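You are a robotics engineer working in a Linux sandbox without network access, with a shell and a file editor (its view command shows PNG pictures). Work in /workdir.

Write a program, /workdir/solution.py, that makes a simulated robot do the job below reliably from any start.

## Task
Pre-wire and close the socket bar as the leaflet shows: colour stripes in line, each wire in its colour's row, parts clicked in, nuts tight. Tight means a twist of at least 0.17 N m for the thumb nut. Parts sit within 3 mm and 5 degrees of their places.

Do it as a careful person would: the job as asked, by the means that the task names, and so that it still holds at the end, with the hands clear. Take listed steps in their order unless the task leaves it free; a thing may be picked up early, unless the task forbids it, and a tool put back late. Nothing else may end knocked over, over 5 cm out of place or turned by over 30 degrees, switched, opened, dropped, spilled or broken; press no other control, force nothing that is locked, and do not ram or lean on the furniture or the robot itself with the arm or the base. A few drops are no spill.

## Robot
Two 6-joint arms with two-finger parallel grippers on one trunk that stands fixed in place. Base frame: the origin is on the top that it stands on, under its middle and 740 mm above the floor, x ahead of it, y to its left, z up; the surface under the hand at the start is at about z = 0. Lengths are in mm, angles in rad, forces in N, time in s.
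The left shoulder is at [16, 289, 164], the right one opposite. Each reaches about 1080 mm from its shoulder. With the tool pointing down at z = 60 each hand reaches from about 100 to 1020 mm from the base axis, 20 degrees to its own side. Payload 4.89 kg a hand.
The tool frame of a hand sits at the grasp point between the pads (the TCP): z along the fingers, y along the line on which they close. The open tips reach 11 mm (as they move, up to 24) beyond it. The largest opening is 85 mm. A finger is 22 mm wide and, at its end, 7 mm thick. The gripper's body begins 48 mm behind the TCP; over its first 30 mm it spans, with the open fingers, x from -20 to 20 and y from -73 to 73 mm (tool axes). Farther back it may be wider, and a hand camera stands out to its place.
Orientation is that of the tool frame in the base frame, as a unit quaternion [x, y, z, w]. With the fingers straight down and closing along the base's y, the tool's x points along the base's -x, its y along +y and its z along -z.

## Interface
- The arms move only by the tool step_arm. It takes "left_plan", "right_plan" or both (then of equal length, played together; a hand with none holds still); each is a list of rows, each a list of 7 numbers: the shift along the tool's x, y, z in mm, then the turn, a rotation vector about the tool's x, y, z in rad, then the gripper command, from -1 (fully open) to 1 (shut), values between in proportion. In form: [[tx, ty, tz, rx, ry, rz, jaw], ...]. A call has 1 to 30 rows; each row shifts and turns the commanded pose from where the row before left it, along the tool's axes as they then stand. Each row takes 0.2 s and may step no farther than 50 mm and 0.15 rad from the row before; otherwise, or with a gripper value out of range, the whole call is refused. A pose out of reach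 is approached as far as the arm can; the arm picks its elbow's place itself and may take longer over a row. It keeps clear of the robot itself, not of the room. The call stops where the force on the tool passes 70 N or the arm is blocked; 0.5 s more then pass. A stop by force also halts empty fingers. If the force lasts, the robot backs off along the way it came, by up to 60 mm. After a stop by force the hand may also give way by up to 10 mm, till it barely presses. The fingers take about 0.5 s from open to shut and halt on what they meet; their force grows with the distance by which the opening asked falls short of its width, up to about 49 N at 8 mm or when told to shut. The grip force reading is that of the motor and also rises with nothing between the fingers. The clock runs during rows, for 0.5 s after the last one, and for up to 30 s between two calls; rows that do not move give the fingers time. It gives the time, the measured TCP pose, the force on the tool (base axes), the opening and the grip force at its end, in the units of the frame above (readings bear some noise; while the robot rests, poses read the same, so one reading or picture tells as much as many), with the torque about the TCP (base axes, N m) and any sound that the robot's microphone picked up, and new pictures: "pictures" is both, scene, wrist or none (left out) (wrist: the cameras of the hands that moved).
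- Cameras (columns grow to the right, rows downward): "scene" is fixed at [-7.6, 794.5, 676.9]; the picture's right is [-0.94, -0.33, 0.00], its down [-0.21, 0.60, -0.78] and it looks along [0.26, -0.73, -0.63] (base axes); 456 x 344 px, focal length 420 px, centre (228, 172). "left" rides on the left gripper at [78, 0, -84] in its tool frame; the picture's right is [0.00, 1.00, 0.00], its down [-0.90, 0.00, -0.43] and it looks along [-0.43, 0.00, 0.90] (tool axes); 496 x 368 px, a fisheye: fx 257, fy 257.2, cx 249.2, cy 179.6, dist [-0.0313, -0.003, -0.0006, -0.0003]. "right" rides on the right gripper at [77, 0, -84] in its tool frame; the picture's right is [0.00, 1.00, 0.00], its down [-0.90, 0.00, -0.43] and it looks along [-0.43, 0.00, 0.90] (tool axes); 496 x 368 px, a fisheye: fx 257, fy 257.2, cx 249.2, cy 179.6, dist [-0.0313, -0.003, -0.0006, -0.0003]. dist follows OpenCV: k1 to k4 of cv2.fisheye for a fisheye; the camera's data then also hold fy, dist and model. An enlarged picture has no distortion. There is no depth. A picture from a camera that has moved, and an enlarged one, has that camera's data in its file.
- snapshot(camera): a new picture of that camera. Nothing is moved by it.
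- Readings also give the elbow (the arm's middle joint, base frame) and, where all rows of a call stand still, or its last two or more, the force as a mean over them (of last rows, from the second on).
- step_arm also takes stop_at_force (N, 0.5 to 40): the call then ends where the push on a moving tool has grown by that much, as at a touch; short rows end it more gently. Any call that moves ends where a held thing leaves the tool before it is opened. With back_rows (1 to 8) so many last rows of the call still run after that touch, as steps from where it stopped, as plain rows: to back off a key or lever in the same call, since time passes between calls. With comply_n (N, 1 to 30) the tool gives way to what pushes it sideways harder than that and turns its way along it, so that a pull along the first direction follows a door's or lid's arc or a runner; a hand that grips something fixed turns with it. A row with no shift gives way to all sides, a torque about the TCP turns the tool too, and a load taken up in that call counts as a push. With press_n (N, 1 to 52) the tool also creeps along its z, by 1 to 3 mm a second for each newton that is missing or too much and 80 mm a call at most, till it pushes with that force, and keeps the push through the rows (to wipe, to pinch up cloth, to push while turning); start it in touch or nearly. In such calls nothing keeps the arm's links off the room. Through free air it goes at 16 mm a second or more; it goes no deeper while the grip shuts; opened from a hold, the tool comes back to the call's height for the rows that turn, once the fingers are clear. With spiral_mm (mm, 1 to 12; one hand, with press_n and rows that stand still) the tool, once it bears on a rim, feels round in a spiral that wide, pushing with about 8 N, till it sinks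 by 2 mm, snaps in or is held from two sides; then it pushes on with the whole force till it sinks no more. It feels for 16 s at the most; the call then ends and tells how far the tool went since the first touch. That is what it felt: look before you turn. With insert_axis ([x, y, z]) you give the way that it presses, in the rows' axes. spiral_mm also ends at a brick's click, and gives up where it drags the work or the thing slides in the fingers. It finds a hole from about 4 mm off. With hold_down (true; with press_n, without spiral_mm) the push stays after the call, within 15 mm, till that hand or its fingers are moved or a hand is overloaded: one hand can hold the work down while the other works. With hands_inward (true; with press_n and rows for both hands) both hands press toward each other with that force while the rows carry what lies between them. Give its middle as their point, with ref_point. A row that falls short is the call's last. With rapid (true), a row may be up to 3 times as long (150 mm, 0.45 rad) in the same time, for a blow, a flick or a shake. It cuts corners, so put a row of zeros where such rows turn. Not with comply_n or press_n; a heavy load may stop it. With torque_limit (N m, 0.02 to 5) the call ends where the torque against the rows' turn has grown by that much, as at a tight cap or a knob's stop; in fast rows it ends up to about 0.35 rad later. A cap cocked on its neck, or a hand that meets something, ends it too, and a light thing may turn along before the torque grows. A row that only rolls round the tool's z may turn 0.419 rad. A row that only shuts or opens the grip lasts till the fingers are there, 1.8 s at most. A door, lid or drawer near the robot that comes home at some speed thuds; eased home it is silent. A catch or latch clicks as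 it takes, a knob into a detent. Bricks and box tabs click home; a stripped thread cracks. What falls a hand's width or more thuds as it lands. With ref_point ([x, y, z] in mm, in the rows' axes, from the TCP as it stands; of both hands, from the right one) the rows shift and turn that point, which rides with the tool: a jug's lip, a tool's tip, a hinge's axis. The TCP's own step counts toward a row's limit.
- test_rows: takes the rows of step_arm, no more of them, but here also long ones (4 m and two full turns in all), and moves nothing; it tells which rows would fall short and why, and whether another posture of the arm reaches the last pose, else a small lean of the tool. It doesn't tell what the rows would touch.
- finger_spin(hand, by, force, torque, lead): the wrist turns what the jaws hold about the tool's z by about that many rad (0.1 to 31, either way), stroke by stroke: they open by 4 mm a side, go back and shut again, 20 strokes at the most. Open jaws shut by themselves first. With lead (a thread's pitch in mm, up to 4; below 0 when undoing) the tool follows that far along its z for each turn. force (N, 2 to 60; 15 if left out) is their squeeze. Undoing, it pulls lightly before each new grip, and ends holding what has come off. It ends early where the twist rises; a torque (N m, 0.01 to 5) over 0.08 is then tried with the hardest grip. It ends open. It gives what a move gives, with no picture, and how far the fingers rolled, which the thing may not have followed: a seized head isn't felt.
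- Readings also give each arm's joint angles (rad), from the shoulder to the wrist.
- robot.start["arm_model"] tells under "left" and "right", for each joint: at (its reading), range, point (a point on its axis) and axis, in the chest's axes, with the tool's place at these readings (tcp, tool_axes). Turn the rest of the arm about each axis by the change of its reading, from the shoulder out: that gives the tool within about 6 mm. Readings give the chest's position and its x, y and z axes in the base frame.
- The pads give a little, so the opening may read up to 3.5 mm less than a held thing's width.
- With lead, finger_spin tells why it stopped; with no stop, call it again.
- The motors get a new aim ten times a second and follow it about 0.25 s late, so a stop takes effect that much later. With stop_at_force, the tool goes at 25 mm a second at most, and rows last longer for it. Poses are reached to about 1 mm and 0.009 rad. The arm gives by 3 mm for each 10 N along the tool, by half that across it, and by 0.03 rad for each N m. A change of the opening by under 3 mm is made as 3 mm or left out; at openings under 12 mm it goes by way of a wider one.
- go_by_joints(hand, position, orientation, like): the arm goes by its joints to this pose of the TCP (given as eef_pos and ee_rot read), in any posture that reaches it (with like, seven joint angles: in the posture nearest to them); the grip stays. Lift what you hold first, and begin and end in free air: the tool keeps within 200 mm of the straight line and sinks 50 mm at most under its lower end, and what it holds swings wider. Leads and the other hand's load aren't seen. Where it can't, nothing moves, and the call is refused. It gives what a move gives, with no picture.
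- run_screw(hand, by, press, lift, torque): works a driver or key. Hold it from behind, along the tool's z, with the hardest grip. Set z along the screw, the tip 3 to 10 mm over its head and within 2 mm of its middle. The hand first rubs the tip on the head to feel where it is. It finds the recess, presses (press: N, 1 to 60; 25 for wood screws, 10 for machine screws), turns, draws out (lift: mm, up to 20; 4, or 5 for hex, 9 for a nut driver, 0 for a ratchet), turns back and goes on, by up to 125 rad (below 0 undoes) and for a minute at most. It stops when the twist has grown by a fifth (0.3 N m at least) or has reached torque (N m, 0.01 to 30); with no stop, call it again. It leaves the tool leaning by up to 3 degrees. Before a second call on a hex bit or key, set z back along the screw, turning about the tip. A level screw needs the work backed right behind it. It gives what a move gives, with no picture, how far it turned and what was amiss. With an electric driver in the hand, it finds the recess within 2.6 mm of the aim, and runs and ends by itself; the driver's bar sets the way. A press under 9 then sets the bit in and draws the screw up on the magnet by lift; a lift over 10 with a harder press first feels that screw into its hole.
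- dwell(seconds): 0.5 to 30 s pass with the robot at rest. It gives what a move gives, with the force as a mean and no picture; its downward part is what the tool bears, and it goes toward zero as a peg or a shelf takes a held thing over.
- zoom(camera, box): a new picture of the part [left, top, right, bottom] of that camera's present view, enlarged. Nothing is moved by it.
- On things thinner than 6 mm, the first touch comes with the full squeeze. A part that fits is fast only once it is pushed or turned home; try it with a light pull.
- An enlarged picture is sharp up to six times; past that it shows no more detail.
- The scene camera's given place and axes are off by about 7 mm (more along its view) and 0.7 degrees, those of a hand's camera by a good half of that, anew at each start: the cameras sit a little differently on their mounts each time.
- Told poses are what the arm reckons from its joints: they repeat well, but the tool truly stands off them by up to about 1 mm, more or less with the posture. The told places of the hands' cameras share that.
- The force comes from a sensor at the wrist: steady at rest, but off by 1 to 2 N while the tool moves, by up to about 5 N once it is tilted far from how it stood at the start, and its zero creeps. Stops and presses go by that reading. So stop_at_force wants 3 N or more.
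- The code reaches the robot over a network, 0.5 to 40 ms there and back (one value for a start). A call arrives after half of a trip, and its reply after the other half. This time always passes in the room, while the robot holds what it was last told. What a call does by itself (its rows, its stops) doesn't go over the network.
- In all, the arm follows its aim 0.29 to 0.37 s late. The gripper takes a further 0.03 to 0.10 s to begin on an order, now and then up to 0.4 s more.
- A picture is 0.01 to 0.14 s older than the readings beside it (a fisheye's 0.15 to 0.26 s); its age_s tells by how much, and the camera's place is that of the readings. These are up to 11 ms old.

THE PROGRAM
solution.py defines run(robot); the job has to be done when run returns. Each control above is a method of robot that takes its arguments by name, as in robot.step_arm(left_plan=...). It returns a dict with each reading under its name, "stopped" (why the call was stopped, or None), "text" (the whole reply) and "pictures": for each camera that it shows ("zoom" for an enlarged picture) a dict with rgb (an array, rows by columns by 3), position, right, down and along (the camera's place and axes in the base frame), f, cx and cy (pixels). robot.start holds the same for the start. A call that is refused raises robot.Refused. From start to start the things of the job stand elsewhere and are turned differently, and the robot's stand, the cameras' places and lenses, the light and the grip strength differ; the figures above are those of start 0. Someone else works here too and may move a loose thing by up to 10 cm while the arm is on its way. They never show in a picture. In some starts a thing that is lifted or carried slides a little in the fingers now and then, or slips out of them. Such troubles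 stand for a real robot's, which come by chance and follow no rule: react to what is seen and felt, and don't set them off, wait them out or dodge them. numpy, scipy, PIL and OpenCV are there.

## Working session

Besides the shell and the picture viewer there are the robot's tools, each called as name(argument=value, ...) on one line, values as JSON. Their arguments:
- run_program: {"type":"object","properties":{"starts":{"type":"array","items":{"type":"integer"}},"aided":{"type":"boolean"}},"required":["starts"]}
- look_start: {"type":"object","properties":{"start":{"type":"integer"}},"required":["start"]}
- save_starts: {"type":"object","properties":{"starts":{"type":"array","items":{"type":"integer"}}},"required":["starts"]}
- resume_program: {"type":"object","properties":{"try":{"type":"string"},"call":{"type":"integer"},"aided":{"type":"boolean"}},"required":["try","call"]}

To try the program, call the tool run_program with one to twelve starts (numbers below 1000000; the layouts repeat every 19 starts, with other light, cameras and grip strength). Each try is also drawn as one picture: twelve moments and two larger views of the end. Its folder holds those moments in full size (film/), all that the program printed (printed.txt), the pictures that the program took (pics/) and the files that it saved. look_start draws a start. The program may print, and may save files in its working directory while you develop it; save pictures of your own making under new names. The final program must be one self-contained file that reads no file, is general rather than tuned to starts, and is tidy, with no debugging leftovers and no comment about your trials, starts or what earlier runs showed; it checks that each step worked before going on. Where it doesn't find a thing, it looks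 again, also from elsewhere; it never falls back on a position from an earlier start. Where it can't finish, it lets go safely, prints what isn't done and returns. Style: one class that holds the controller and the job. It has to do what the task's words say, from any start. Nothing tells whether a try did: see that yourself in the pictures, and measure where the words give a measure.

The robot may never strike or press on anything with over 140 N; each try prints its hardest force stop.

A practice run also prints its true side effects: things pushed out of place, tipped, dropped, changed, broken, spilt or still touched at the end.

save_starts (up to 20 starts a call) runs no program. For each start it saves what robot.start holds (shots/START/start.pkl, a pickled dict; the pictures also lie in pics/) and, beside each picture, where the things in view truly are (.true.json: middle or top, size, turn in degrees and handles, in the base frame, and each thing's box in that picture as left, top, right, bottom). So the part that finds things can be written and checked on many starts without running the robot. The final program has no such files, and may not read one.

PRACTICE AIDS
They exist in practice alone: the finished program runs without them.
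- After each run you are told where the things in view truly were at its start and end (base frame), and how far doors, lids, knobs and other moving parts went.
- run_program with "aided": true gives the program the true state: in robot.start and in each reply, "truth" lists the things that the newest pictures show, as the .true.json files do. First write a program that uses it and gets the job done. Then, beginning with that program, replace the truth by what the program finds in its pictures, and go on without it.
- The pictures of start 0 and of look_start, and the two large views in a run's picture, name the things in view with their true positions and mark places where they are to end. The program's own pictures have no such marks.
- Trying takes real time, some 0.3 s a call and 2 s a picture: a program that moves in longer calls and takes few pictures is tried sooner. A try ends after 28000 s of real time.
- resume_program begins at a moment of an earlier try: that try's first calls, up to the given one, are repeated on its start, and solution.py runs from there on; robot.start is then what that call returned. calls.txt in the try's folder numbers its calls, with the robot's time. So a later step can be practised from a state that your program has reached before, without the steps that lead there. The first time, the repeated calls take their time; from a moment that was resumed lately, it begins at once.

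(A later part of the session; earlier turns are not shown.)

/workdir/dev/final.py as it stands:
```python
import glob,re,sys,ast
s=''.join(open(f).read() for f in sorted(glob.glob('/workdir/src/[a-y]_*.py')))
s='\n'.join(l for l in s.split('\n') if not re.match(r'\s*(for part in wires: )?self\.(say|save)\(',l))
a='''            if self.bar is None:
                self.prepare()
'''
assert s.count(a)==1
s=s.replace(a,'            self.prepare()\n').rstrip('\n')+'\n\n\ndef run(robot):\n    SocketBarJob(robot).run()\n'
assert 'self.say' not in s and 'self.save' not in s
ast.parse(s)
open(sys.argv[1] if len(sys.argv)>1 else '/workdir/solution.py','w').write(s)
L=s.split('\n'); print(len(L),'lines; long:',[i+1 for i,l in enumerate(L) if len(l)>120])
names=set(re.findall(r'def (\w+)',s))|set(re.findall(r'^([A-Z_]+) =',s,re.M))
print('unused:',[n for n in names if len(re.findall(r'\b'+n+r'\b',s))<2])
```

```bash
cd /workdir; rm -rf /tmp/src_59 && cp -r src /tmp/src_59; grep -c pop runs/059*/log.txt | tr '\n' ' '; python3 dev/an.py 59 170 14; python3 dev/ws.py 59; python3 dev/final.py /tmp/final_59.py
```

```text
runs/059_start260/log.txt:0 runs/059_start261/log.txt:0 runs/059_start262/log.txt:0 runs/059_start263/log.txt:0 runs/059_start264/log.txt:0 runs/059_start265/log.txt:0 runs/059_start266/log.txt:0 runs/059_start267/log.txt:0 runs/059_start268/log.txt:0 runs/059_start269/log.txt:0 runs/059_start270/log.txt:0 runs/059_start271/log.txt:0 ## 260 layout 13
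  spirals 3
  2/133 inspect socket module [248.38 527.41 9.09] r[0. 0.] yaw -131.37 0.62 d 20.26
  2/143 examine socket module [259.21 514.45 31.96] r[ 7.85 -9.84] yaw -127.49 misfit -1 share 0.88 from [258.34 518.77 11.47]
  2/145 plan socket module left last True cost 5.45 w 45 lean 0.33 0.13 roll 0 
  3/181 #181 319s step r [231.7, 157.8, 98.1] y-25.9 t0.5 F[0.2, -0.6, -1.3] o0.0 g31.3 stopped in row 11 (right hand): the held thing left the tool; the commanded pose is now th
  3/181 RETRY the socket module slipped out of the fingers
  3/186 strays [225.91 177.02 19.17]
  3/195 examine socket module [225.94 176.7 34.47] r[0. 0.] yaw 171.81 misfit 0.18 share 0.77 from [225.91 177.02 19.17]
  10/348 plan green link right last False cost 11.53 w 3.3 lean 0.0 0.0 roll 0 
  10/353 plan green link right last False cost 11.7 w 3.3 lean 0.03 0.0 roll 0 
  17/538 locate cable bush [406.57 340.63 19.85] r[0. 0.] yaw 149.30 0.9 d 2.72 misfit 0.14
  17/555 released 1.65 clicked False
  17/558 pressed -0.09 1
## 261 layout 14
  spirals 2
  0/87 #87 147s step r [277.5, 326.0, 126.2] y-178.9 t0.1 F[-0.2, 0.4, 0.2] o0.0 g35.2 stopped in row 5 (right hand): the held thing left the tool; the commanded pose is now the
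  0/87 RETRY the switch module slipped out of the fingers
  0/92 strays [281.7 357.62 19.71]
  0/101 examine switch module [281.59 356.98 34.43] r[0. 0.] yaw -166.72 misfit -1 share 1.0 from [281.7 357.62 19.71]
  3/190 held [ 0.33 -0.43 3.82] r[-0.01 -0.1 ] yaw -0.07 0.99
  10/329 plan green link right last False cost 11.81 w 3.3 lean 0.0 0.0 roll 0 
  10/334 plan green link right last False cost 11.99 w 3.3 lean 0.04 0.0 roll 0 
  16/497 #497 803s step l [438.6, 112.1, 99.8] y-89.4 t0.2 F[0.1, -0.7, -0.7] o31.9 g4.4 stopped in row 4 (left hand): the held thing left the tool; the commanded pose is now the 
  16/497 RETRY the back cover slipped out of the fingers
  16/502 strays [432.02 29.43 29.31]
  16/511 examine back cover [439.16 40.14 48.68] r[0. 0.] yaw 90.29 misfit 0.06 share 0.88 from [432.02 29.43 29.31]
  ... 17
  17/567 #567 911s step l [299.4, 153.0, 94.5] y-57.2 t0.2 F[0.2, -0.1, -0.5] o40.3 g0.0 stopped in row 1 (left hand): the held thing left the tool; the commanded pose is now the 
  18/588 held [ 0.16 0.25 -2.67] r[-0.01 -0.05] yaw -0.00 0.96
  19/623 spiral [-1.84 2.67 6.92] False [-0.01, 0.09, -0.01]
## 262 layout 15
  2/129 inspect socket module [223.01 371.04 18.01] r[0. 0.] yaw -40.73 0.71 d 8.66
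  2/138 examine socket module [219.67 367.29 31.84] r[-8.76 -7.97] yaw -42.59 misfit 0.26 share 0.77 from [217.95 369.54 11.87]
  10/319 plan green link left last False cost 10.91 w 3.3 lean 0.01 0.0 roll 0 
  10/324 plan green link left last False cost 11.07 w 3.3 lean 0.04 0.0 roll 0 
  15/464 held [ 0.03 -0.43 0.01] r[0.07 0.09] yaw -0.04 0.46
  16/492 entry [ 1.02 -0.58] [-0.3 0.15 -0.02]
  17/526 released 1.61 clicked False
  17/529 pressed -0.52 1
  18/537 inspect thumb nut [ 504.27 -343.81 16.53] r[0. 0.] yaw -175.42 0.4 d 2.08
  18/546 examine thumb nut [ 508.86 -344.03 16.59] r[ -0.24 -42.33] yaw -179.86 misfit 0.01 share 0.85 from [ 502.8 -342.49 8.37]
  18/548 plan thumb nut right last True cost 6.42 w 24.8 lean 0.74 0.0 roll 0 
  18/548 plan thumb nut right last True cost 5.02 w 24.8 lean 0.74 0.0 roll 0 
  18/561 examine thumb nut [ 507.82 -343.15 16.88] r[ 0.33 -41.18] yaw -179.36 misfit 0.05 share 0.77 from [ 503.81 -344.01 11.05]
  18/561 plan thumb nut right last True cost 4.75 w 24.8 lean 0.72 0.0 roll 0 
## 263 layout 16
  spirals 6
  1/103 inspect socket module [274.49 383.98 17.97] r[0. 0.] yaw -158.03 0.81 d 6.91
  1/107 locate socket module [274.47 383.99 17.96] r[0. 0.] yaw -157.99 0.13 d 0.02 misfit 0.74
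  1/107 RETRY the socket module is not where it was
  1/112 strays [275.56 381.98 11.56]
  1/121 examine socket module [275.31 380.43 29. ] r[ 8.04 -0.14] yaw -158.06 misfit -1 share 0.96 from [275.56 381.98 11.56]
  4/212 held [-0. -0.83 0.55] r[-0.08 -0.02] yaw 1.02 0.98
  5/234 held [ 0.01 -0.61 0.48] r[-0.05 -0.02] yaw 1.03 0.97
  6/256 held [ 0.02 -0.79 0.84] r[-0.06 -0. ] yaw 1.06 0.98
  8/300 held [-0.04 -0.71 -0.27] r[-0.06 -0.04] yaw 1.09 0.92
  10/328 plan green link left last False cost 10.86 w 3.3 lean 0.03 0.0 roll 0 
  10/333 plan green link left last False cost 10.9 w 3.3 lean 0.04 0.0 roll 0 
  ... 22
  18/579 strays [ 433.7 -239.01 14.84] [ 322.38 -143. 14.84]
  18/588 examine thumb nut [ 433.76 -239.68 23.19] r[0. 0.] yaw -38.55 misfit 0.0 share 0.93 from [ 433.7 -239.01 14.84]
  19/637 spiral [-0.25 -1.41 7.77] False [-0.06, -0.15, -0.02]
## 264 layout 17
  0/82 plan switch module right last False cost 5.17 w 45 lean 0.0 0.0 roll 0 
  3/174 RETRY the socket module is not between the fingers
  3/181 inspect socket module [340.87 318.02 31.89] r[0. 0.] yaw 63.67 0.1 d 1.28
  3/190 examine socket module [317.37 380.94 29.75] r[78.94 4.04] yaw 177.50 misfit 2.51 share 0.0 from [340.66 318.59 20.01]
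  3/190 RETRY the socket module is not where it was
  3/195 strays [283.17 401.47 19.19]
  3/204 examine socket module [283.31 400.92 33.74] r[0. 0.] yaw 66.77 misfit -1 share 0.91 from [283.17 401.47 19.19]
  5/262 held [-0.07 -0.37 -2.19] r[-0.01 0.01] yaw -0.16 0.95
  6/284 held [-0.09 -0.29 -2.14] r[-0.08 -0.01] yaw -0.10 0.93
  10/355 plan green link right last False cost 11.55 w 3.3 lean 0.02 0.0 roll 0 
  10/360 plan green link right last False cost 11.62 w 3.3 lean 0.03 0.0 roll 0 
  ... 15
  17/566 released 1.74 clicked False
  17/570 pressed 0.27 1
  17/571 #571 918s step l [298.5, 155.1, 94.8] y-57.0 t0.6 F[-0.3, -0.3, -0.7] o41.2 g0.1 stopped in row 1 (left hand): the held thing left the tool; the commanded pose is now the
## 265 layout 18
  spirals 1
  0/91 held [ 0.52 -1.06 -0.36] r[-0.05 -0.15] yaw 0.05 1.0
  7/258 held [-0.23 -0.24 -2.04] r[-0.05 -0.24] yaw 0.18 0.98
  10/307 plan green link left last False cost 11.49 w 3.3 lean 0.02 0.0 roll 0 
  10/312 plan green link left last False cost 11.58 w 3.3 lean 0.03 0.0 roll 0 
  11/366 held [-0.06 -0.32 -1.66] r[-0.02 0.04] yaw 1.06 0.94
  17/516 released 1.44 clicked False
  17/519 pressed -0.59 1
  18/527 inspect thumb nut [ 505.17 -276.91 15.85] r[0. 0.] yaw 159.48 0.48 d 0.84
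  18/536 examine thumb nut [ 510.02 -277.57 16.51] r[ 0.7 -38.26] yaw 176.07 misfit 0.02 share 0.86 from [ 505.08 -277.67 7.98]
  18/536 plan thumb nut left last False cost 11.39 w 24.8 lean 0.14 0.52 roll 0 
## 266 layout 0
  spirals 1
  10/320 plan green link left last False cost 11.69 w 3.3 lean 0.01 0.0 roll 0 
  10/325 plan green link left last False cost 11.89 w 3.3 lean 0.04 0.0 roll 0 
  12/400 held [0.04 0. 1.6 ] r[-0.01 -0.06] yaw 1.07 0.99
  14/445 held [ 0.3 -0.28 0.08] r[-0.01 1.03] yaw 0.03 1.0
  17/529 released 0.98 clicked False
  17/533 pressed -0.0 1
  17/534 #534 852s step l [300.5, 53.6, 95.2] y-56.9 t0.3 F[-0.4, -0.8, -0.4] o40.4 g0.0 stopped in row 1 (left hand): the held thing left the tool; the commanded pose is now the 
## 267 layout 1
  spirals 1
  5/222 held [ 0. -0.75 -3.07] r[0.01 0. ] yaw 0.25 0.91
  7/266 held [ 0.01 -0.87 6.38] r[0.06 0.03] yaw 0.45 0.76
  10/317 plan green link left last False cost 11.32 w 3.3 lean 0.04 0.0 roll 0 
  10/322 plan green link left last False cost 11.34 w 3.3 lean 0.04 0.0 roll 0 
  15/481 held [ 0.06 -0.2 0.01] r[0.04 0.17] yaw -0.02 0.52
  17/543 released -0.01 clicked False
  17/547 pressed -0.9 1
  17/548 #548 881s step r [300.6, -47.2, 95.2] y56.5 t0.1 F[0.0, 0.0, 0.4] o40.8 g0.0 stopped in row 1 (right hand): the held thing left the tool; the commanded pose is now the me
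## 268 layout 2
  1/99 plan socket module right last False cost 8.66 w 45 lean 0.26 0.26 roll 0 
  1/104 inspect socket module [176.13 430.9 9.75] r[0. 0.] yaw -169.20 0.47 d 21.57
  1/113 examine socket module [184.72 413.08 31.67] r[15.17 -3.55] yaw -166.85 misfit -1 share 0.99 from [183. 416.82 11.57]
  1/114 plan socket module right last False cost 9.51 w 45 lean 0.32 0.26 roll 0.24 
  1/124 held [-0. -0.12 0.04] r[-0. -0.01] yaw 0.02 0.16
  1/134 inspect socket module [ 391.23 -232.47 23.9 ] r[0. 0.] yaw -2.71 0.23 d 25.71
  1/143 examine socket module [ 370.59 -240.29 34.4 ] r[0. 0.] yaw -0.76 misfit -1 share 0.8 from [ 389.5 -241.01 35.08]
  10/349 plan green link left last False cost 11.47 w 3.3 lean 0.08 0.0 roll 0 
  10/354 plan green link left last False cost 11.57 w 3.3 lean 0.1 0.0 roll 0 
  17/557 released 1.79 clicked False
  17/560 pressed -0.36 1
## 269 layout 3
  spirals 5
  1/104 inspect socket module [221.24 423.9 20.69] r[0. 0.] yaw -17.85 0.47 d 5.3
  1/113 examine socket module [223.05 416.97 31.92] r[-12.99 -2.95] yaw -12.39 misfit -1 share 0.99 from [221.64 420.89 12.04]
  1/116 plan socket module right last False cost 6.8 w 45 lean 0.13 0.13 roll 0.12 
  10/344 plan green link left last False cost 10.96 w 3.3 lean 0.01 0.0 roll 0 
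  10/349 plan green link left last False cost 11.13 w 3.3 lean 0.04 0.0 roll 0 
  14/472 spiral [ 0.55 -2.17 0.47] False [0.25, -0.1, 0.02]
  17/554 released 2.07 clicked False
  17/558 pressed -0.51 1
  17/559 #559 922s step l [249.4, 103.1, 94.6] y-56.7 t0.7 F[0.5, 0.0, -0.3] o40.7 g0.1 stopped in row 1 (left hand): the held thing left the tool; the commanded pose is now the m
## 270 layout 4
  spirals 2
  0/72 plan switch module right last False cost 5.52 w 45 lean 0.13 0.13 roll 0 
  10/308 plan green link right last False cost 11.72 w 3.3 lean 0.01 0.0 roll 0 
  10/313 plan green link right last False cost 11.86 w 3.3 lean 0.03 0.0 roll 0 
  14/438 spiral [ 3.3 0.57 -0.45] False [-0.07, 0.13, 0.01]
  17/508 examine cable bush [364.84 192.34 21.07] r[0. 0.] yaw -176.47 misfit 0.03 share 0.92 from [363.6 192.04 15.02]
  17/529 released -0.13 clicked False
  17/533 pressed -0.72 1
  17/534 #534 888s step l [298.6, 153.4, 94.7] y-56.8 t0.2 F[-0.1, 0.5, 0.2] o40.5 g0.0 stopped in row 1 (left hand): the held thing left the tool; the commanded pose is now the m
## 271 layout 5
  spirals 3
  0/73 plan switch module right last False cost 6.56 w 45 lean 0.26 0.26 roll 0 
  0/79 plan switch module right last False cost 6.26 w 45 lean 0.13 0.13 roll 0 
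  0/85 #85 154s step r [202.2, 439.4, 49.8] y-177.9 t7.0 F[-0.1, -0.2, 0.6] o56.0 g0.1 {'stop_at_force': 10} right hand out of reach, approached as far as the arm can: row 6 (ro
  0/85 RETRY a finger met something beside the switch module
  0/87 plan switch module right last False cost 6.56 w 45 lean 0.26 0.26 roll 0 
  0/126 held [0. 0.61 4.23] r[ 0.01 -0.05] yaw 0.04 0.99
  0/129 held [-0.48 0.66 3.66] r[-0.01 -0.08] yaw 0.00 0.99
  0/135 released 0.56 clicked False
  0/139 pressed -0.52 1
  1/144 plan socket module right last False cost 11.35 w 45 lean 0.35 0.26 roll -0.24 
  1/149 inspect socket module [216.37 524.96 23.93] r[0. 0.] yaw -118.96 0.45 d 3.88
  ... 22
  17/606 #606 1017s step l [247.9, 204.4, 94.4] y-57.0 t0.2 F[-0.2, -1.5, 0.7] o40.3 g0.1 stopped in row 1 (left hand): the held thing left the tool; the commanded pose is now the
  18/631 spiral [0.02 0.96 6.21] False [0.13, -0.05, 0.02]
  19/664 spiral [0.55 1.35 6.52] False [0.06, -0.12, 0.06]
059 260 5 f sp
059 260 10 f set1 a
059 261 10 f set-1 a
059 261 12 a sp
059 262 10 f set1 a
059 263 4 f sp
059 263 5 f sp
059 263 7 f sp
059 263 8 f sp
059 263 10 f set8 a sp
059 264 10 f set11 a
059 265 10 f set10 a
059 266 10 f set-1 a
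059 266 11 a sp
059 267 5 f h(z-3,p0,t0) sp
059 267 7 f h(z6,p0,t0)
059 267 10 f set-2 a
059 268 10 f set-0 a
059 269 4 f sp
059 269 5 f sp
059 269 6 f sp
059 269 9 f sp
059 269 10 f set8 a
059 270 10 f set10 a sp
059 271 10 f set-1 a
12 runs
1814 lines; long: []
unused: []
```

```bash
cd /workdir && for s in 263 264 265 269 270 260 262; do echo "== $s"; awk '/===== 10/{p=1} p&&/locate|held|setdown|spiral|stop_at_force|inspect/{print substr($0,1,125) (match($0,/spiral_mm/)? " ..." substr($0,length($0)-150):""); n++} n>=10{exit}' runs/059_start$s/log.txt | grep -v "force': 10"; done
```

```text
== 263
   inspect green link [ 279.8  -340.13    8.72] r[-2.23 -0.02] yaw 90.07 0.97 d 0.53
   locate green link [ 279.96 -340.13    8.56] r[-2.41 -0.04] yaw 89.86 0.92 d 0.22 misfit 0.07
   held [ 0.02 -0.58  1.03] r[-0.05 -0.  ] yaw 0.99 0.99
#345 538s step l [325.7, -236.0, 58.4] y-88.4 t0.5 F[0.4, 0.1, 0.7] o3.6 g43.8 {'stop_at_force': 4} stopped in row 10 (left h
   setdown 8.27
#346 542s step l [325.7, -235.7, 49.4] y-88.7 t0.5 F[0.1, 0.0, 1.0] o3.6 g44.2 {'press_n': 5, 'spiral_mm': 3, 'insert_axis':  ...sank and bears again, or is held from two sides; the commanded pose is now the measured one the left tool went since the first touch: [-0.5, 0.5, -9.0]
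   inspect green link [ 324.29 -231.59    8.69] r[ 2.25 -0.03] yaw 91.19 0.95 d 1.18
   locate green link [ 324.91 -232.53    8.41] r[ 1.12 -0.02] yaw 91.01 0.99 d 1.16 misfit 0.0
== 264
   inspect green link [ 279.86 -241.18    7.89] r[-1.66  0.01] yaw 89.84 0.97 d 1.37
   locate green link [ 280.1  -241.15    7.83] r[-2.1   0.02] yaw 90.03 0.95 d 0.25 misfit 0.01
   held [-0.14 -0.26 -2.37] r[-0.09  0.  ] yaw -0.05 0.93
#372 566s step r [326.0, -129.1, 57.2] y90.2 t0.2 F[0.2, -1.4, 0.6] o3.6 g39.3 {'stop_at_force': 4} stopped in row 6 (right h
   setdown 11.06
#373 569s step r [326.0, -129.5, 48.3] y90.2 t0.2 F[0.1, -1.0, 0.9] o3.6 g38.8 {'press_n': 5, 'spiral_mm': 3, 'insert_axis':  ...nk and bears again, or is held from two sides; the commanded pose is now the measured one the right tool went since the first touch: [-0.3, -0.2, -8.7]
   inspect green link [ 324.85 -133.5     8.12] r[2.28 0.02] yaw 89.82 0.94 d 1.47
   locate green link [ 325.44 -132.45    8.36] r[1.17 0.02] yaw 89.91 0.96 d 1.22 misfit 0.01
== 265
   inspect green link [ 280.56 -339.77    7.87] r[-1.85 -0.01] yaw 89.69 0.96 d 0.89
   locate green link [ 280.56 -339.61    8.17] r[-2.96  0.  ] yaw 90.00 0.93 d 0.34 misfit 0.14
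   held [-0.07 -0.11 -1.12] r[ 0.05 -0.18] yaw 0.12 0.92
#324 483s step l [324.8, -233.1, 57.5] y-89.8 t0.5 F[-0.6, -0.2, 0.7] o3.5 g40.0 {'stop_at_force': 4} stopped in row 7 (left 
   setdown 10.18
#325 487s step l [325.1, -234.8, 47.8] y-89.8 t0.3 F[0.0, -0.7, 0.5] o3.5 g40.2 {'press_n': 5, 'spiral_mm': 3, 'insert_axis': ...sank and bears again, or is held from two sides; the commanded pose is now the measured one the left tool went since the first touch: [0.3, -1.5, -9.6]
   inspect green link [ 325.21 -230.59    8.94] r[ 3.31 -0.01] yaw 90.04 0.92 d 0.32
   locate green link [ 325.84 -231.55    9.02] r[ 2.1 -0. ] yaw 89.68 0.99 d 1.15 misfit 0.02
== 269
   inspect green link [ 229.64 -289.71    8.88] r[-2.3   0.01] yaw 90.08 0.96 d 1.31
   locate green link [ 229.75 -289.74    8.75] r[-2.38 -0.01] yaw 89.72 0.93 d 0.18 misfit 0.11
   held [ 0.02 -0.41  0.43] r[-0.09 -0.03] yaw 0.71 0.98
#361 571s step l [275.7, -184.9, 58.2] y-88.7 t0.5 F[-0.3, -0.1, -0.1] o3.7 g37.7 {'stop_at_force': 4} stopped in row 9 (left
   setdown 8.28
#362 574s step l [275.6, -184.5, 49.2] y-88.9 t0.3 F[0.1, -0.7, -0.1] o3.7 g37.8 {'press_n': 5, 'spiral_mm': 3, 'insert_axis' ...sank and bears again, or is held from two sides; the commanded pose is now the measured one the left tool went since the first touch: [-0.2, 0.5, -8.8]
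   inspect green link [ 274.83 -180.92    9.26] r[ 0.88 -0.02] yaw 91.31 0.97 d 0.61
   locate green link [ 275.17 -181.81    8.8 ] r[ 0.32 -0.01] yaw 91.21 0.98 d 1.06 misfit 0.0
== 270
   inspect green link [ 279.71 -239.93    8.24] r[-1.93  0.01] yaw 90.00 0.97 d 1.03
   locate green link [ 280.05 -239.86    7.87] r[-2.15  0.04] yaw 90.60 0.92 d 0.52 misfit 0.08
   held [-0.14 -0.43 -0.99] r[-0.04 -0.32] yaw -0.02 0.86
#325 498s step r [324.6, -181.1, 56.5] y90.0 t0.1 F[-0.2, -0.8, 0.9] o3.6 g41.9 {'stop_at_force': 4} stopped in row 7 (right 
   setdown 9.65
#326 502s step r [324.4, -181.5, 47.5] y90.1 t0.2 F[0.6, 0.2, 1.5] o3.6 g42.3 {'press_n': 5, 'spiral_mm': 3, 'insert_axis': [ ...ank and bears again, or is held from two sides; the commanded pose is now the measured one the right tool went since the first touch: [0.0, -0.3, -8.7]
   inspect green link [ 323.69 -186.4     8.33] r[7.62 0.04] yaw 89.87 0.93 d 1.36
   locate green link [ 323.58 -185.82    8.52] r[7.93 0.02] yaw 89.95 0.97 d 0.62 misfit -0.0
== 260
   inspect green link [ 279.62 -190.07    8.02] r[-1.99  0.01] yaw 90.02 0.96 d 0.27
   locate green link [ 280.03 -190.01    7.77] r[-2.58  0.02] yaw 90.17 0.93 d 0.49 misfit 0.0
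   held [-0.02 -0.03 -0.38] r[-0.05  0.02] yaw -0.01 0.97
#365 593s step r [325.1, -132.9, 46.9] y90.5 t0.2 F[0.2, -0.5, -0.2] o3.5 g34.6 {'stop_at_force': 4} stopped in row 17 (right
   setdown 0.53
   inspect green link [ 325.05 -136.55    7.84] r[2.02 0.01] yaw 90.25 0.95 d 0.29
   locate green link [ 324.89 -136.67    7.77] r[ 2.31 -0.  ] yaw 90.20 0.98 d 0.21 misfit 0.0
== 262
   inspect green link [ 279.77 -339.56    8.65] r[-2.23 -0.02] yaw 90.11 0.97 d 1.02
   locate green link [ 280.14 -339.59    8.48] r[-2.8  -0.04] yaw 89.91 0.94 d 0.41 misfit 0.09
   held [-0.06 -0.14 -0.16] r[0.   0.01] yaw -0.02 0.98
#336 523s step l [325.0, -235.5, 48.6] y-90.2 t0.3 F[0.0, 0.0, 1.1] o3.5 g39.4 {'stop_at_force': 4} stopped in row 17 (left h
   setdown 0.58
   inspect green link [ 325.73 -230.84    8.88] r[-4.4   0.02] yaw 90.52 0.95 d 1.17
   locate green link [ 325.8  -231.88    8.97] r[-4.53  0.  ] yaw 90.30 0.97 d 1.05 misfit 0.02
```

run_program(starts=[272,273,274,275,276,277,278,279,280,281,282,283])

```text
start 272: the program ran to its end; ended at 1347 s after 630 calls; force stops 0; side effects: none; picture: runs/060_start272/film.png
truly, at the start (base frame, mm): back cover middle [409.0, -50.0, 28.0], turned -89.0 degrees; switch module middle [241.0, 464.0, 21.0], turned 105.0 degrees; socket module middle [227.0, 216.0, 21.0], turned -4.0 degrees; socket module middle [273.0, 542.0, 13.0], turned -48.0 degrees; socket module middle [335.0, 355.0, 21.0], turned -86.0 degrees; green link wire middle [280.0, -82.0, 24.0], turned -90.0 degrees; green link wire middle [280.0, -136.0, 24.0], turned -90.0 degrees; green link wire middle [280.0, -190.0, 24.0], turned -90.0 degrees; blue link wire middle [325.0, -82.0, 24.0], turned -90.0 degrees; blue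 link wire middle [325.0, -136.0, 24.0], turned -90.0 degrees; blue link wire middle [325.0, -190.0, 24.0], turned -90.0 degrees; red link wire middle [235.0, -82.0, 24.0], turned -90.0 degrees; red link wire middle [235.0, -136.0, 24.0], turned -90.0 degrees; red link wire middle [235.0, -190.0, 24.0], turned -90.0 degrees; red tail wire middle [233.0, -230.0, 45.0], turned -90.0 degrees; green tail wire middle [278.0, -230.0, 45.0], turned -90.0 degrees
truly, at the end (base frame, mm): back cover middle [300.0, 121.0, 41.0], turned -90.0 degrees; switch module middle [299.0, 192.0, 22.0], turned -90.0 degrees; socket module middle [300.0, 48.0, 22.0], turned -90.0 degrees; socket module middle [300.0, 144.0, 22.0], turned -90.0 degrees; socket module middle [300.0, 96.0, 22.0], turned -90.0 degrees; green link wire middle [300.0, 72.0, 41.0], turned -90.0 degrees; green link wire middle [300.0, 120.0, 41.0], turned -90.0 degrees; green link wire middle [299.0, 168.0, 41.0], turned -90.0 degrees; blue link wire middle [315.0, 72.0, 41.0], turned -90.0 degrees; blue link wire middle [315.0, 120.0, 41.0], turned -90.0 degrees; blue link wire middle [314.0, 168.0, 41.0], turned -89.0 degrees; red link wire middle [285.0, 72.0, 41.0], turned -89.0 degrees; red link wire middle [285.0, 120.0, 41.0], turned -89.0 degrees; red link wire middle [284.0, 168.0, 41.0], turned -89.0 degrees; green tail wire middle [299.0, 204.0, 63.0], turned -44.0 degrees; blue tail wire middle [314.0, 204.0, 63.0], turned -46.0 degrees
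The socket bar is assembled.

start 273: the program ran to its end; ended at 1430 s after 678 calls; force stops 0; side effects: none; picture: runs/060_start273/film.png
truly, at the start (base frame, mm): back cover middle [440.0, -10.0, 28.0], turned -89.0 degrees; switch module middle [231.0, 238.0, 21.0], turned -121.0 degrees; socket module middle [234.0, 163.0, 21.0], turned 39.0 degrees; socket module middle [167.0, 372.0, 13.0], turned -167.0 degrees; socket module middle [334.0, 303.0, 21.0], turned 141.0 degrees; green link wire middle [280.0, -232.0, 24.0], turned -90.0 degrees; green link wire middle [280.0, -286.0, 24.0], turned -90.0 degrees; green link wire middle [280.0, -340.0, 24.0], turned -90.0 degrees; blue link wire middle [325.0, -232.0, 24.0], turned -90.0 degrees; blue link wire middle [325.0, -286.0, 24.0], turned -90.0 degrees; blue link wire middle [325.0, -340.0, 24.0], turned -90.0 degrees; red link wire middle [235.0, -232.0, 24.0], turned -90.0 degrees; red link wire middle [235.0, -286.0, 24.0], turned -90.0 degrees; red link wire middle [235.0, -340.0, 24.0], turned -90.0 degrees; red tail wire middle [233.0, -380.0, 45.0], turned -90.0 degrees; green tail wire middle [278.0, -380.0, 45.0], turned -90.0 degrees
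truly, at the end (base frame, mm): back cover middle [299.0, -31.0, 41.0], turned -90.0 degrees; switch module middle [299.0, 41.0, 22.0], turned -89.0 degrees; socket module middle [300.0, -103.0, 22.0], turned -90.0 degrees; socket module middle [300.0, -7.0, 22.0], turned -90.0 degrees; socket module middle [300.0, -55.0, 22.0], turned -90.0 degrees; green link wire middle [300.0, -79.0, 41.0], turned -90.0 degrees; green link wire middle [300.0, -31.0, 41.0], turned -90.0 degrees; green link wire middle [299.0, 17.0, 41.0], turned -90.0 degrees; blue link wire middle [315.0, -79.0, 41.0], turned -90.0 degrees; blue link wire middle [315.0, -31.0, 41.0], turned -90.0 degrees; blue link wire middle [314.0, 17.0, 41.0], turned -90.0 degrees; red link wire middle [285.0, -79.0, 41.0], turned -89.0 degrees; red link wire middle [285.0, -31.0, 41.0], turned -90.0 degrees; red link wire middle [284.0, 17.0, 41.0], turned -90.0 degrees; red tail wire middle [284.0, 53.0, 63.0], turned 45.0 degrees; green tail wire middle [299.0, 53.0, 63.0], turned -90.0 degrees
The socket bar is assembled.

start 274: the program ran to its end; ended at 1317 s after 589 calls; force stops 0; side effects: none; picture: runs/060_start274/film.png
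truly, at the start (base frame, mm): back cover middle [377.0, -3.0, 28.0], turned -88.0 degrees; switch module middle [188.0, 287.0, 21.0], turned -105.0 degrees; socket module middle [169.0, 180.0, 21.0], turned -136.0 degrees; socket module middle [304.0, 363.0, 21.0], turned 90.0 degrees; socket module middle [224.0, 388.0, 21.0], turned 160.0 degrees; green link wire middle [230.0, -182.0, 24.0], turned -90.0 degrees; green link wire middle [230.0, -236.0, 24.0], turned -90.0 degrees; green link wire middle [230.0, -290.0, 24.0], turned -90.0 degrees; blue link wire middle [275.0, -182.0, 24.0], turned -90.0 degrees; blue link wire middle [275.0, -236.0, 24.0], turned -90.0 degrees; blue link wire middle [275.0, -290.0, 24.0], turned -90.0 degrees; red link wire middle [185.0, -182.0, 24.0], turned -90.0 degrees; red link wire middle [185.0, -236.0, 24.0], turned -90.0 degrees; red link wire middle [185.0, -290.0, 24.0], turned -90.0 degrees; red tail wire middle [183.0, -330.0, 45.0], turned -90.0 degrees; green tail wire middle [228.0, -330.0, 45.0], turned -90.0 degrees
truly, at the end (base frame, mm): back cover middle [250.0, 22.0, 41.0], turned -90.0 degrees; switch module middle [249.0, 93.0, 22.0], turned -90.0 degrees; socket module middle [250.0, -51.0, 22.0], turned -90.0 degrees; socket module middle [250.0, -3.0, 22.0], turned -90.0 degrees; socket module middle [250.0, 45.0, 22.0], turned -90.0 degrees; green link wire middle [250.0, -27.0, 41.0], turned -90.0 degrees; green link wire middle [250.0, 21.0, 41.0], turned -90.0 degrees; green link wire middle [249.0, 69.0, 41.0], turned -90.0 degrees; blue link wire middle [265.0, -27.0, 41.0], turned -90.0 degrees; blue link wire middle [265.0, 21.0, 41.0], turned -90.0 degrees; blue link wire middle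 [264.0, 69.0, 41.0], turned -90.0 degrees; red link wire middle [235.0, -27.0, 41.0], turned -89.0 degrees; red link wire middle [235.0, 21.0, 41.0], turned -90.0 degrees; red link wire middle [234.0, 69.0, 41.0], turned -90.0 degrees; red tail wire middle [234.0, 105.0, 63.0], turned 47.0 degrees; green tail wire middle [249.0, 105.0, 63.0], turned -90.0 degrees
The socket bar is assembled.

start 275: the program ran to its end; ended at 1480 s after 685 calls; force stops 0; side effects: none; picture: runs/060_start275/film.png
truly, at the start (base frame, mm): back cover middle [425.0, 113.0, 28.0], turned 87.0 degrees; switch module middle [309.0, 372.0, 21.0], turned 124.0 degrees; socket module middle [217.0, 262.0, 21.0], turned 48.0 degrees; socket module middle [343.0, 461.0, 19.0], turned -99.0 degrees; socket module middle [217.0, 434.0, 21.0], turned 98.0 degrees; green link wire middle [280.0, -132.0, 24.0], turned -90.0 degrees; green link wire middle [280.0, -186.0, 24.0], turned -90.0 degrees; green link wire middle [280.0, -240.0, 24.0], turned -90.0 degrees; blue link wire middle [325.0, -132.0, 24.0], turned -90.0 degrees; blue link wire middle [325.0, -186.0, 24.0], turned -90.0 degrees; blue link wire middle [325.0, -240.0, 24.0], turned -90.0 degrees; red link wire middle [235.0, -132.0, 24.0], turned -90.0 degrees; red link wire middle [235.0, -186.0, 24.0], turned -90.0 degrees; green tail wire middle [278.0, -280.0, 45.0], turned -90.0 degrees; blue tail wire middle [323.0, -280.0, 45.0], turned -90.0 degrees; cable bush middle [440.0, 285.0, 15.0], turned -90.0 degrees
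truly, at the end (base frame, mm): back cover middle [301.0, 71.0, 41.0], turned -90.0 degrees; switch module middle [299.0, 142.0, 22.0], turned -90.0 degrees; socket module middle [300.0, -2.0, 22.0], turned -90.0 degrees; socket module middle [300.0, 94.0, 22.0], turned -90.0 degrees; socket module middle [300.0, 46.0, 22.0], turned -90.0 degrees; green link wire middle [300.0, 22.0, 41.0], turned -89.0 degrees; green link wire middle [300.0, 70.0, 41.0], turned -90.0 degrees; green link wire middle [299.0, 118.0, 41.0], turned -89.0 degrees; blue link wire middle [315.0, 23.0, 41.0], turned -90.0 degrees; blue link wire middle [315.0, 71.0, 41.0], turned -90.0 degrees; blue link wire middle [314.0, 119.0, 41.0], turned -90.0 degrees; red link wire middle [285.0, 22.0, 41.0], turned -90.0 degrees; red link wire middle [285.0, 70.0, 41.0], turned -90.0 degrees; blue tail wire middle [314.0, 155.0, 63.0], turned -45.0 degrees; cable bush middle [300.0, 155.0, 65.0], turned -90.0 degrees; thumb nut middle [299.0, 192.0, 69.0], turned 131.0 degrees
The socket bar is assembled.

start 276: the program ran to its end; ended at 1534 s after 717 calls; force stops 0; side effects: none; picture: runs/060_start276/film.png
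truly, at the start (base frame, mm): back cover middle [425.0, 206.0, 28.0], turned -91.0 degrees; switch module middle [207.0, 235.0, 21.0], turned -13.0 degrees; socket module middle [210.0, 34.0, 21.0], turned 128.0 degrees; socket module middle [289.0, 459.0, 19.0], turned 88.0 degrees; socket module middle [327.0, 298.0, 21.0], turned -162.0 degrees; green link wire middle [280.0, -132.0, 24.0], turned -90.0 degrees; green link wire middle [280.0, -186.0, 24.0], turned -90.0 degrees; green link wire middle [280.0, -240.0, 24.0], turned -90.0 degrees; blue link wire middle [325.0, -132.0, 24.0], turned -90.0 degrees; blue link wire middle [325.0, -186.0, 24.0], turned -90.0 degrees; blue link wire middle [325.0, -240.0, 24.0], turned -90.0 degrees; red link wire middle [235.0, -132.0, 24.0], turned -90.0 degrees; red link wire middle [235.0, -186.0, 24.0], turned -90.0 degrees; red link wire middle [235.0, -240.0, 24.0], turned -90.0 degrees; red tail wire middle [233.0, -280.0, 45.0], turned -90.0 degrees; green tail wire middle [278.0, -280.0, 45.0], turned -90.0 degrees
truly, at the end (base frame, mm): back cover middle [301.0, 70.0, 41.0], turned -89.0 degrees; switch module middle [300.0, 142.0, 22.0], turned -90.0 degrees; socket module middle [301.0, 94.0, 22.0], turned -89.0 degrees; socket module middle [301.0, 46.0, 22.0], turned -89.0 degrees; green link wire middle [301.0, 22.0, 41.0], turned -91.0 degrees; green link wire middle [301.0, 70.0, 41.0], turned -90.0 degrees; blue link wire middle [316.0, 22.0, 41.0], turned -89.0 degrees; blue link wire middle [316.0, 70.0, 41.0], turned -89.0 degrees; blue link wire middle [315.0, 118.0, 41.0], turned -90.0 degrees; blue tail wire middle [315.0, 154.0, 63.0], turned -45.0 degrees; cable bush middle [300.0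, 154.0, 65.0], turned 90.0 degrees; thumb nut middle [300.0, 192.0, 69.0], turned -111.0 degrees; thumb nut middle [302.0, -52.0, 69.0], turned -178.0 degrees; socket bar frame middle [301.0, 70.0, 41.0], turned -90.0 degrees; socket bar board middle [346.0, 70.0, 9.0], turned -90.0 degrees
The socket bar is assembled.

start 277: the program ran to its end; ended at 1310 s after 610 calls; force stops 0; side effects: none; picture: runs/060_start277/film.png
truly, at the start (base frame, mm): back cover middle [440.0, 140.0, 28.0], turned -89.0 degrees; switch module middle [265.0, 477.0, 21.0], turned -113.0 degrees; socket module middle [219.0, 365.0, 21.0], turned 113.0 degrees; socket module middle [340.0, 469.0, 21.0], turned 85.0 degrees; socket module middle [335.0, 355.0, 21.0], turned -86.0 degrees; green link wire middle [280.0, -82.0, 24.0], turned -90.0 degrees; green link wire middle [280.0, -136.0, 24.0], turned -90.0 degrees; green link wire middle [280.0, -190.0, 24.0], turned -90.0 degrees; blue link wire middle [325.0, -82.0, 24.0], turned -90.0 degrees; blue link wire middle [325.0, -136.0, 24.0], turned -90.0 degrees; blue link wire middle [325.0, -190.0, 24.0], turned -90.0 degrees; red link wire middle [235.0, -82.0, 24.0], turned -90.0 degrees; red link wire middle [235.0, -136.0, 24.0], turned -90.0 degrees; red link wire middle [235.0, -190.0, 24.0], turned -90.0 degrees; red tail wire middle [233.0, -230.0, 45.0], turned -90.0 degrees; green tail wire middle [278.0, -230.0, 45.0], turned -90.0 degrees
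truly, at the end (base frame, mm): back cover middle [300.0, 119.0, 41.0], turned -90.0 degrees; switch module middle [299.0, 192.0, 22.0], turned -89.0 degrees; socket module middle [300.0, 96.0, 22.0], turned -90.0 degrees; socket module middle [300.0, 144.0, 22.0], turned -90.0 degrees; socket module middle [300.0, 48.0, 22.0], turned -90.0 degrees; green link wire middle [300.0, 72.0, 41.0], turned -90.0 degrees; green link wire middle [300.0, 120.0, 41.0], turned -89.0 degrees; green link wire middle [299.0, 168.0, 41.0], turned -90.0 degrees; blue link wire middle [315.0, 72.0, 41.0], turned -89.0 degrees; blue link wire middle [315.0, 120.0, 41.0], turned -90.0 degrees; blue link wire middle [314.0, 168.0, 41.0], turned -90.0 degrees; red link wire middle [285.0, 71.0, 41.0], turned -90.0 degrees; red link wire middle [285.0, 119.0, 41.0], turned -90.0 degrees; red link wire middle [284.0, 167.0, 41.0], turned -90.0 degrees; red tail wire middle [284.0, 203.0, 63.0], turned -90.0 degrees; green tail wire middle [299.0, 204.0, 63.0], turned -45.0 degrees
The socket bar is assembled.

start 278: the program ran to its end; ended at 1274 s after 588 calls; force stops 0; side effects: none; picture: runs/060_start278/film.png
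truly, at the start (base frame, mm): back cover middle [440.0, 40.0, 28.0], turned -89.0 degrees; switch module middle [233.0, 371.0, 21.0], turned -2.0 degrees; socket module middle [224.0, 215.0, 21.0], turned -35.0 degrees; socket module middle [298.0, 453.0, 13.0], turned 121.0 degrees; socket module middle [325.0, 303.0, 21.0], turned -37.0 degrees; green link wire middle [280.0, -182.0, 24.0], turned -90.0 degrees; green link wire middle [280.0, -236.0, 24.0], turned -90.0 degrees; green link wire middle [280.0, -290.0, 24.0], turned -90.0 degrees; blue link wire middle [325.0, -182.0, 24.0], turned -90.0 degrees; blue link wire middle [325.0, -236.0, 24.0], turned -90.0 degrees; blue link wire middle [325.0, -290.0, 24.0], turned -90.0 degrees; red link wire middle [235.0, -182.0, 24.0], turned -90.0 degrees; red link wire middle [235.0, -236.0, 24.0], turned -90.0 degrees; red link wire middle [235.0, -290.0, 24.0], turned -90.0 degrees; red tail wire middle [233.0, -330.0, 45.0], turned -90.0 degrees; green tail wire middle [278.0, -330.0, 45.0], turned -90.0 degrees
truly, at the end (base frame, mm): back cover middle [300.0, 21.0, 41.0], turned -90.0 degrees; switch module middle [300.0, 93.0, 22.0], turned -89.0 degrees; socket module middle [301.0, -51.0, 22.0], turned -89.0 degrees; socket module middle [300.0, 45.0, 22.0], turned -90.0 degrees; socket module middle [300.0, -3.0, 22.0], turned -90.0 degrees; green link wire middle [300.0, -27.0, 41.0], turned -90.0 degrees; green link wire middle [300.0, 21.0, 41.0], turned -90.0 degrees; green link wire middle [300.0, 69.0, 41.0], turned -90.0 degrees; blue link wire middle [315.0, -27.0, 41.0], turned -89.0 degrees; blue link wire middle [315.0, 21.0, 41.0], turned -89.0 degrees; blue link wire middle [315.0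, 69.0, 41.0], turned -89.0 degrees; red link wire middle [285.0, -27.0, 41.0], turned -89.0 degrees; red link wire middle [285.0, 21.0, 41.0], turned -89.0 degrees; red link wire middle [285.0, 69.0, 41.0], turned -89.0 degrees; green tail wire middle [300.0, 105.0, 63.0], turned -91.0 degrees; blue tail wire middle [315.0, 105.0, 63.0], turned -44.0 degrees
The socket bar is assembled.

start 279: the program ran to its end; ended at 1305 s after 602 calls; force stops 0; side effects: none; picture: runs/060_start279/film.png
truly, at the start (base frame, mm): back cover middle [413.0, 89.0, 28.0], turned 76.0 degrees; switch module middle [250.0, 440.0, 21.0], turned -88.0 degrees; socket module middle [210.0, 240.0, 21.0], turned 49.0 degrees; socket module middle [259.0, 512.0, 19.0], turned 52.0 degrees; socket module middle [352.0, 555.0, 13.0], turned 106.0 degrees; green link wire middle [280.0, -82.0, 24.0], turned -90.0 degrees; green link wire middle [280.0, -136.0, 24.0], turned -90.0 degrees; green link wire middle [280.0, -190.0, 24.0], turned -90.0 degrees; blue link wire middle [325.0, -82.0, 24.0], turned -90.0 degrees; blue link wire middle [325.0, -136.0, 24.0], turned -90.0 degrees; blue link wire middle [325.0, -190.0, 24.0], turned -90.0 degrees; red link wire middle [235.0, -82.0, 24.0], turned -90.0 degrees; red link wire middle [235.0, -136.0, 24.0], turned -90.0 degrees; red link wire middle [235.0, -190.0, 24.0], turned -90.0 degrees; red tail wire middle [233.0, -230.0, 45.0], turned -90.0 degrees; green tail wire middle [278.0, -230.0, 45.0], turned -90.0 degrees
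truly, at the end (base frame, mm): back cover middle [301.0, 120.0, 41.0], turned -90.0 degrees; switch module middle [299.0, 192.0, 22.0], turned -90.0 degrees; socket module middle [300.0, 48.0, 22.0], turned -90.0 degrees; socket module middle [300.0, 96.0, 22.0], turned -90.0 degrees; socket module middle [300.0, 144.0, 22.0], turned -90.0 degrees; green link wire middle [300.0, 72.0, 41.0], turned -89.0 degrees; green link wire middle [300.0, 120.0, 41.0], turned -89.0 degrees; green link wire middle [300.0, 168.0, 41.0], turned -90.0 degrees; blue link wire middle [315.0, 72.0, 41.0], turned -90.0 degrees; blue link wire middle [315.0, 120.0, 41.0], turned -90.0 degrees; blue link wire middle [315.0, 168.0, 41.0], turned -90.0 degrees; red link wire middle [285.0, 72.0, 41.0], turned -90.0 degrees; red link wire middle [285.0, 120.0, 41.0], turned -90.0 degrees; red link wire middle [285.0, 168.0, 41.0], turned -90.0 degrees; red tail wire middle [284.0, 204.0, 63.0], turned -90.0 degrees; green tail wire middle [299.0, 204.0, 63.0], turned -44.0 degrees
The socket bar is assembled.

start 280: the program ran to its end; ended at 1279 s after 592 calls; force stops 0; side effects: none; picture: runs/060_start280/film.png
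truly, at the start (base frame, mm): back cover middle [440.0, 90.0, 28.0], turned -89.0 degrees; switch module middle [284.0, 378.0, 21.0], turned 23.0 degrees; socket module middle [211.0, 395.0, 21.0], turned 16.0 degrees; socket module middle [357.0, 409.0, 21.0], turned -13.0 degrees; socket module middle [330.0, 265.0, 21.0], turned -111.0 degrees; green link wire middle [280.0, -132.0, 24.0], turned -90.0 degrees; green link wire middle [280.0, -186.0, 24.0], turned -90.0 degrees; green link wire middle [280.0, -240.0, 24.0], turned -90.0 degrees; blue link wire middle [325.0, -132.0, 24.0], turned -90.0 degrees; blue link wire middle [325.0, -186.0, 24.0], turned -90.0 degrees; blue link wire middle [325.0, -240.0, 24.0], turned -90.0 degrees; red link wire middle [235.0, -132.0, 24.0], turned -90.0 degrees; red link wire middle [235.0, -186.0, 24.0], turned -90.0 degrees; red link wire middle [235.0, -240.0, 24.0], turned -90.0 degrees; red tail wire middle [233.0, -280.0, 45.0], turned -90.0 degrees; green tail wire middle [278.0, -280.0, 45.0], turned -90.0 degrees
truly, at the end (base frame, mm): back cover middle [299.0, 70.0, 41.0], turned -90.0 degrees; switch module middle [299.0, 143.0, 22.0], turned -90.0 degrees; socket module middle [299.0, 47.0, 22.0], turned -90.0 degrees; socket module middle [299.0, 95.0, 22.0], turned -90.0 degrees; socket module middle [300.0, -1.0, 22.0], turned -90.0 degrees; green link wire middle [300.0, 23.0, 41.0], turned -89.0 degrees; green link wire middle [299.0, 71.0, 41.0], turned -90.0 degrees; green link wire middle [299.0, 119.0, 41.0], turned -90.0 degrees; blue link wire middle [315.0, 23.0, 41.0], turned -90.0 degrees; blue link wire middle [314.0, 71.0, 41.0], turned -90.0 degrees; blue link wire middle [314.0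, 119.0, 41.0], turned -90.0 degrees; red link wire middle [285.0, 22.0, 41.0], turned -90.0 degrees; red link wire middle [284.0, 70.0, 41.0], turned -90.0 degrees; red link wire middle [284.0, 118.0, 41.0], turned -90.0 degrees; red tail wire middle [284.0, 154.0, 63.0], turned -45.0 degrees; green tail wire middle [299.0, 155.0, 63.0], turned -45.0 degrees
The socket bar is assembled.

start 281: the program ran to its end; ended at 1428 s after 660 calls; force stops 0; side effects: none; picture: runs/060_start281/film.png
truly, at the start (base frame, mm): back cover middle [440.0, -10.0, 28.0], turned -89.0 degrees; switch module middle [301.0, 209.0, 21.0], turned 165.0 degrees; socket module middle [234.0, 154.0, 21.0], turned 78.0 degrees; socket module middle [221.0, 364.0, 19.0], turned 137.0 degrees; socket module middle [322.0, 400.0, 13.0], turned 131.0 degrees; green link wire middle [280.0, -232.0, 24.0], turned -90.0 degrees; green link wire middle [280.0, -286.0, 24.0], turned -90.0 degrees; green link wire middle [280.0, -340.0, 24.0], turned -90.0 degrees; blue link wire middle [325.0, -232.0, 24.0], turned -90.0 degrees; blue link wire middle [325.0, -286.0, 24.0], turned -90.0 degrees; blue link wire middle [325.0, -340.0, 24.0], turned -90.0 degrees; red link wire middle [235.0, -232.0, 24.0], turned -90.0 degrees; red link wire middle [235.0, -286.0, 24.0], turned -90.0 degrees; red link wire middle [235.0, -340.0, 24.0], turned -90.0 degrees; red tail wire middle [233.0, -380.0, 45.0], turned -90.0 degrees; green tail wire middle [278.0, -380.0, 45.0], turned -90.0 degrees
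truly, at the end (base frame, mm): back cover middle [300.0, -30.0, 41.0], turned -90.0 degrees; switch module middle [299.0, 42.0, 22.0], turned -90.0 degrees; socket module middle [299.0, -102.0, 22.0], turned -90.0 degrees; socket module middle [299.0, -54.0, 22.0], turned -90.0 degrees; socket module middle [299.0, -6.0, 22.0], turned -90.0 degrees; green link wire middle [299.0, -78.0, 41.0], turned -90.0 degrees; green link wire middle [299.0, -30.0, 41.0], turned -90.0 degrees; green link wire middle [299.0, 18.0, 41.0], turned -88.0 degrees; blue link wire middle [314.0, -78.0, 41.0], turned -90.0 degrees; blue link wire middle [314.0, -30.0, 41.0], turned -90.0 degrees; blue link wire middle [314.0, 18.0, 41.0], turned -90.0 degrees; red link wire middle [284.0, -79.0, 41.0], turned -90.0 degrees; red link wire middle [284.0, -31.0, 41.0], turned -90.0 degrees; red link wire middle [284.0, 17.0, 41.0], turned -90.0 degrees; red tail wire middle [284.0, 53.0, 63.0], turned 46.0 degrees; green tail wire middle [299.0, 54.0, 63.0], turned -89.0 degrees
The socket bar is assembled.

start 282: the program ran to its end; ended at 1326 s after 605 calls; force stops 0; side effects: none; picture: runs/060_start282/film.png
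truly, at the start (base frame, mm): back cover middle [440.0, -10.0, 28.0], turned -89.0 degrees; switch module middle [216.0, 267.0, 21.0], turned -24.0 degrees; socket module middle [202.0, 132.0, 21.0], turned -83.0 degrees; socket module middle [343.0, 203.0, 21.0], turned -34.0 degrees; socket module middle [276.0, 378.0, 16.0], turned 22.0 degrees; green link wire middle [280.0, -232.0, 24.0], turned -90.0 degrees; green link wire middle [280.0, -286.0, 24.0], turned -90.0 degrees; green link wire middle [280.0, -340.0, 24.0], turned -90.0 degrees; blue link wire middle [325.0, -232.0, 24.0], turned -90.0 degrees; blue link wire middle [325.0, -286.0, 24.0], turned -90.0 degrees; blue link wire middle [325.0, -340.0, 24.0], turned -90.0 degrees; red link wire middle [235.0, -232.0, 24.0], turned -90.0 degrees; red link wire middle [235.0, -286.0, 24.0], turned -90.0 degrees; red link wire middle [235.0, -340.0, 24.0], turned -90.0 degrees; red tail wire middle [233.0, -380.0, 45.0], turned -90.0 degrees; green tail wire middle [278.0, -380.0, 45.0], turned -90.0 degrees
truly, at the end (base frame, mm): back cover middle [300.0, -30.0, 41.0], turned -90.0 degrees; socket module middle [300.0, -53.0, 22.0], turned -90.0 degrees; socket module middle [299.0, -5.0, 22.0], turned -90.0 degrees; green link wire middle [300.0, -77.0, 41.0], turned -90.0 degrees; blue link wire middle [315.0, -77.0, 41.0], turned -90.0 degrees; blue link wire middle [315.0, -29.0, 41.0], turned -89.0 degrees; green tail wire middle [299.0, 55.0, 63.0], turned -90.0 degrees; cable bush middle [300.0, 54.0, 65.0], turned -89.0 degrees; thumb nut middle [299.0, 93.0, 69.0], turned -65.0 degrees; thumb nut middle [300.0, -151.0, 69.0], turned -4.0 degrees
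The socket bar is assembled.

start 283: the program ran to its end; ended at 1325 s after 624 calls; force stops 0; side effects: none; picture: runs/060_start283/film.png
truly, at the start (base frame, mm): back cover middle [440.0, 90.0, 28.0], turned -89.0 degrees; switch module middle [208.0, 401.0, 21.0], turned -127.0 degrees; socket module middle [251.0, 325.0, 21.0], turned 19.0 degrees; socket module middle [321.0, 402.0, 21.0], turned 78.0 degrees; socket module middle [340.0, 319.0, 21.0], turned -113.0 degrees; green link wire middle [280.0, -132.0, 24.0], turned -90.0 degrees; green link wire middle [280.0, -186.0, 24.0], turned -90.0 degrees; green link wire middle [280.0, -240.0, 24.0], turned -90.0 degrees; blue link wire middle [325.0, -132.0, 24.0], turned -90.0 degrees; blue link wire middle [325.0, -186.0, 24.0], turned -90.0 degrees; blue link wire middle [325.0, -240.0, 24.0], turned -90.0 degrees; red link wire middle [235.0, -132.0, 24.0], turned -90.0 degrees; red link wire middle [235.0, -186.0, 24.0], turned -90.0 degrees; red link wire middle [235.0, -240.0, 24.0], turned -90.0 degrees; red tail wire middle [233.0, -280.0, 45.0], turned -90.0 degrees; green tail wire middle [278.0, -280.0, 45.0], turned -90.0 degrees
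truly, at the end (base frame, mm): back cover middle [300.0, 69.0, 41.0], turned -90.0 degrees; switch module middle [299.0, 142.0, 22.0], turned -90.0 degrees; socket module middle [299.0, 46.0, 22.0], turned -90.0 degrees; socket module middle [299.0, 94.0, 22.0], turned -90.0 degrees; socket module middle [299.0, -2.0, 22.0], turned -90.0 degrees; green link wire middle [299.0, 22.0, 41.0], turned -90.0 degrees; green link wire middle [299.0, 70.0, 41.0], turned -90.0 degrees; green link wire middle [299.0, 118.0, 41.0], turned -90.0 degrees; blue link wire middle [314.0, 22.0, 41.0], turned -91.0 degrees; blue link wire middle [314.0, 70.0, 41.0], turned -91.0 degrees; blue link wire middle [314.0, 118.0, 41.0], turned -90.0 degrees; red link wire middle [284.0, 22.0, 41.0], turned -91.0 degrees; red link wire middle [284.0, 70.0, 41.0], turned -91.0 degrees; blue tail wire middle [314.0, 154.0, 63.0], turned -44.0 degrees; cable bush middle [300.0, 153.0, 65.0], turned -90.0 degrees; thumb nut middle [299.0, 192.0, 69.0], turned -127.0 degrees
The socket bar is assembled.
```

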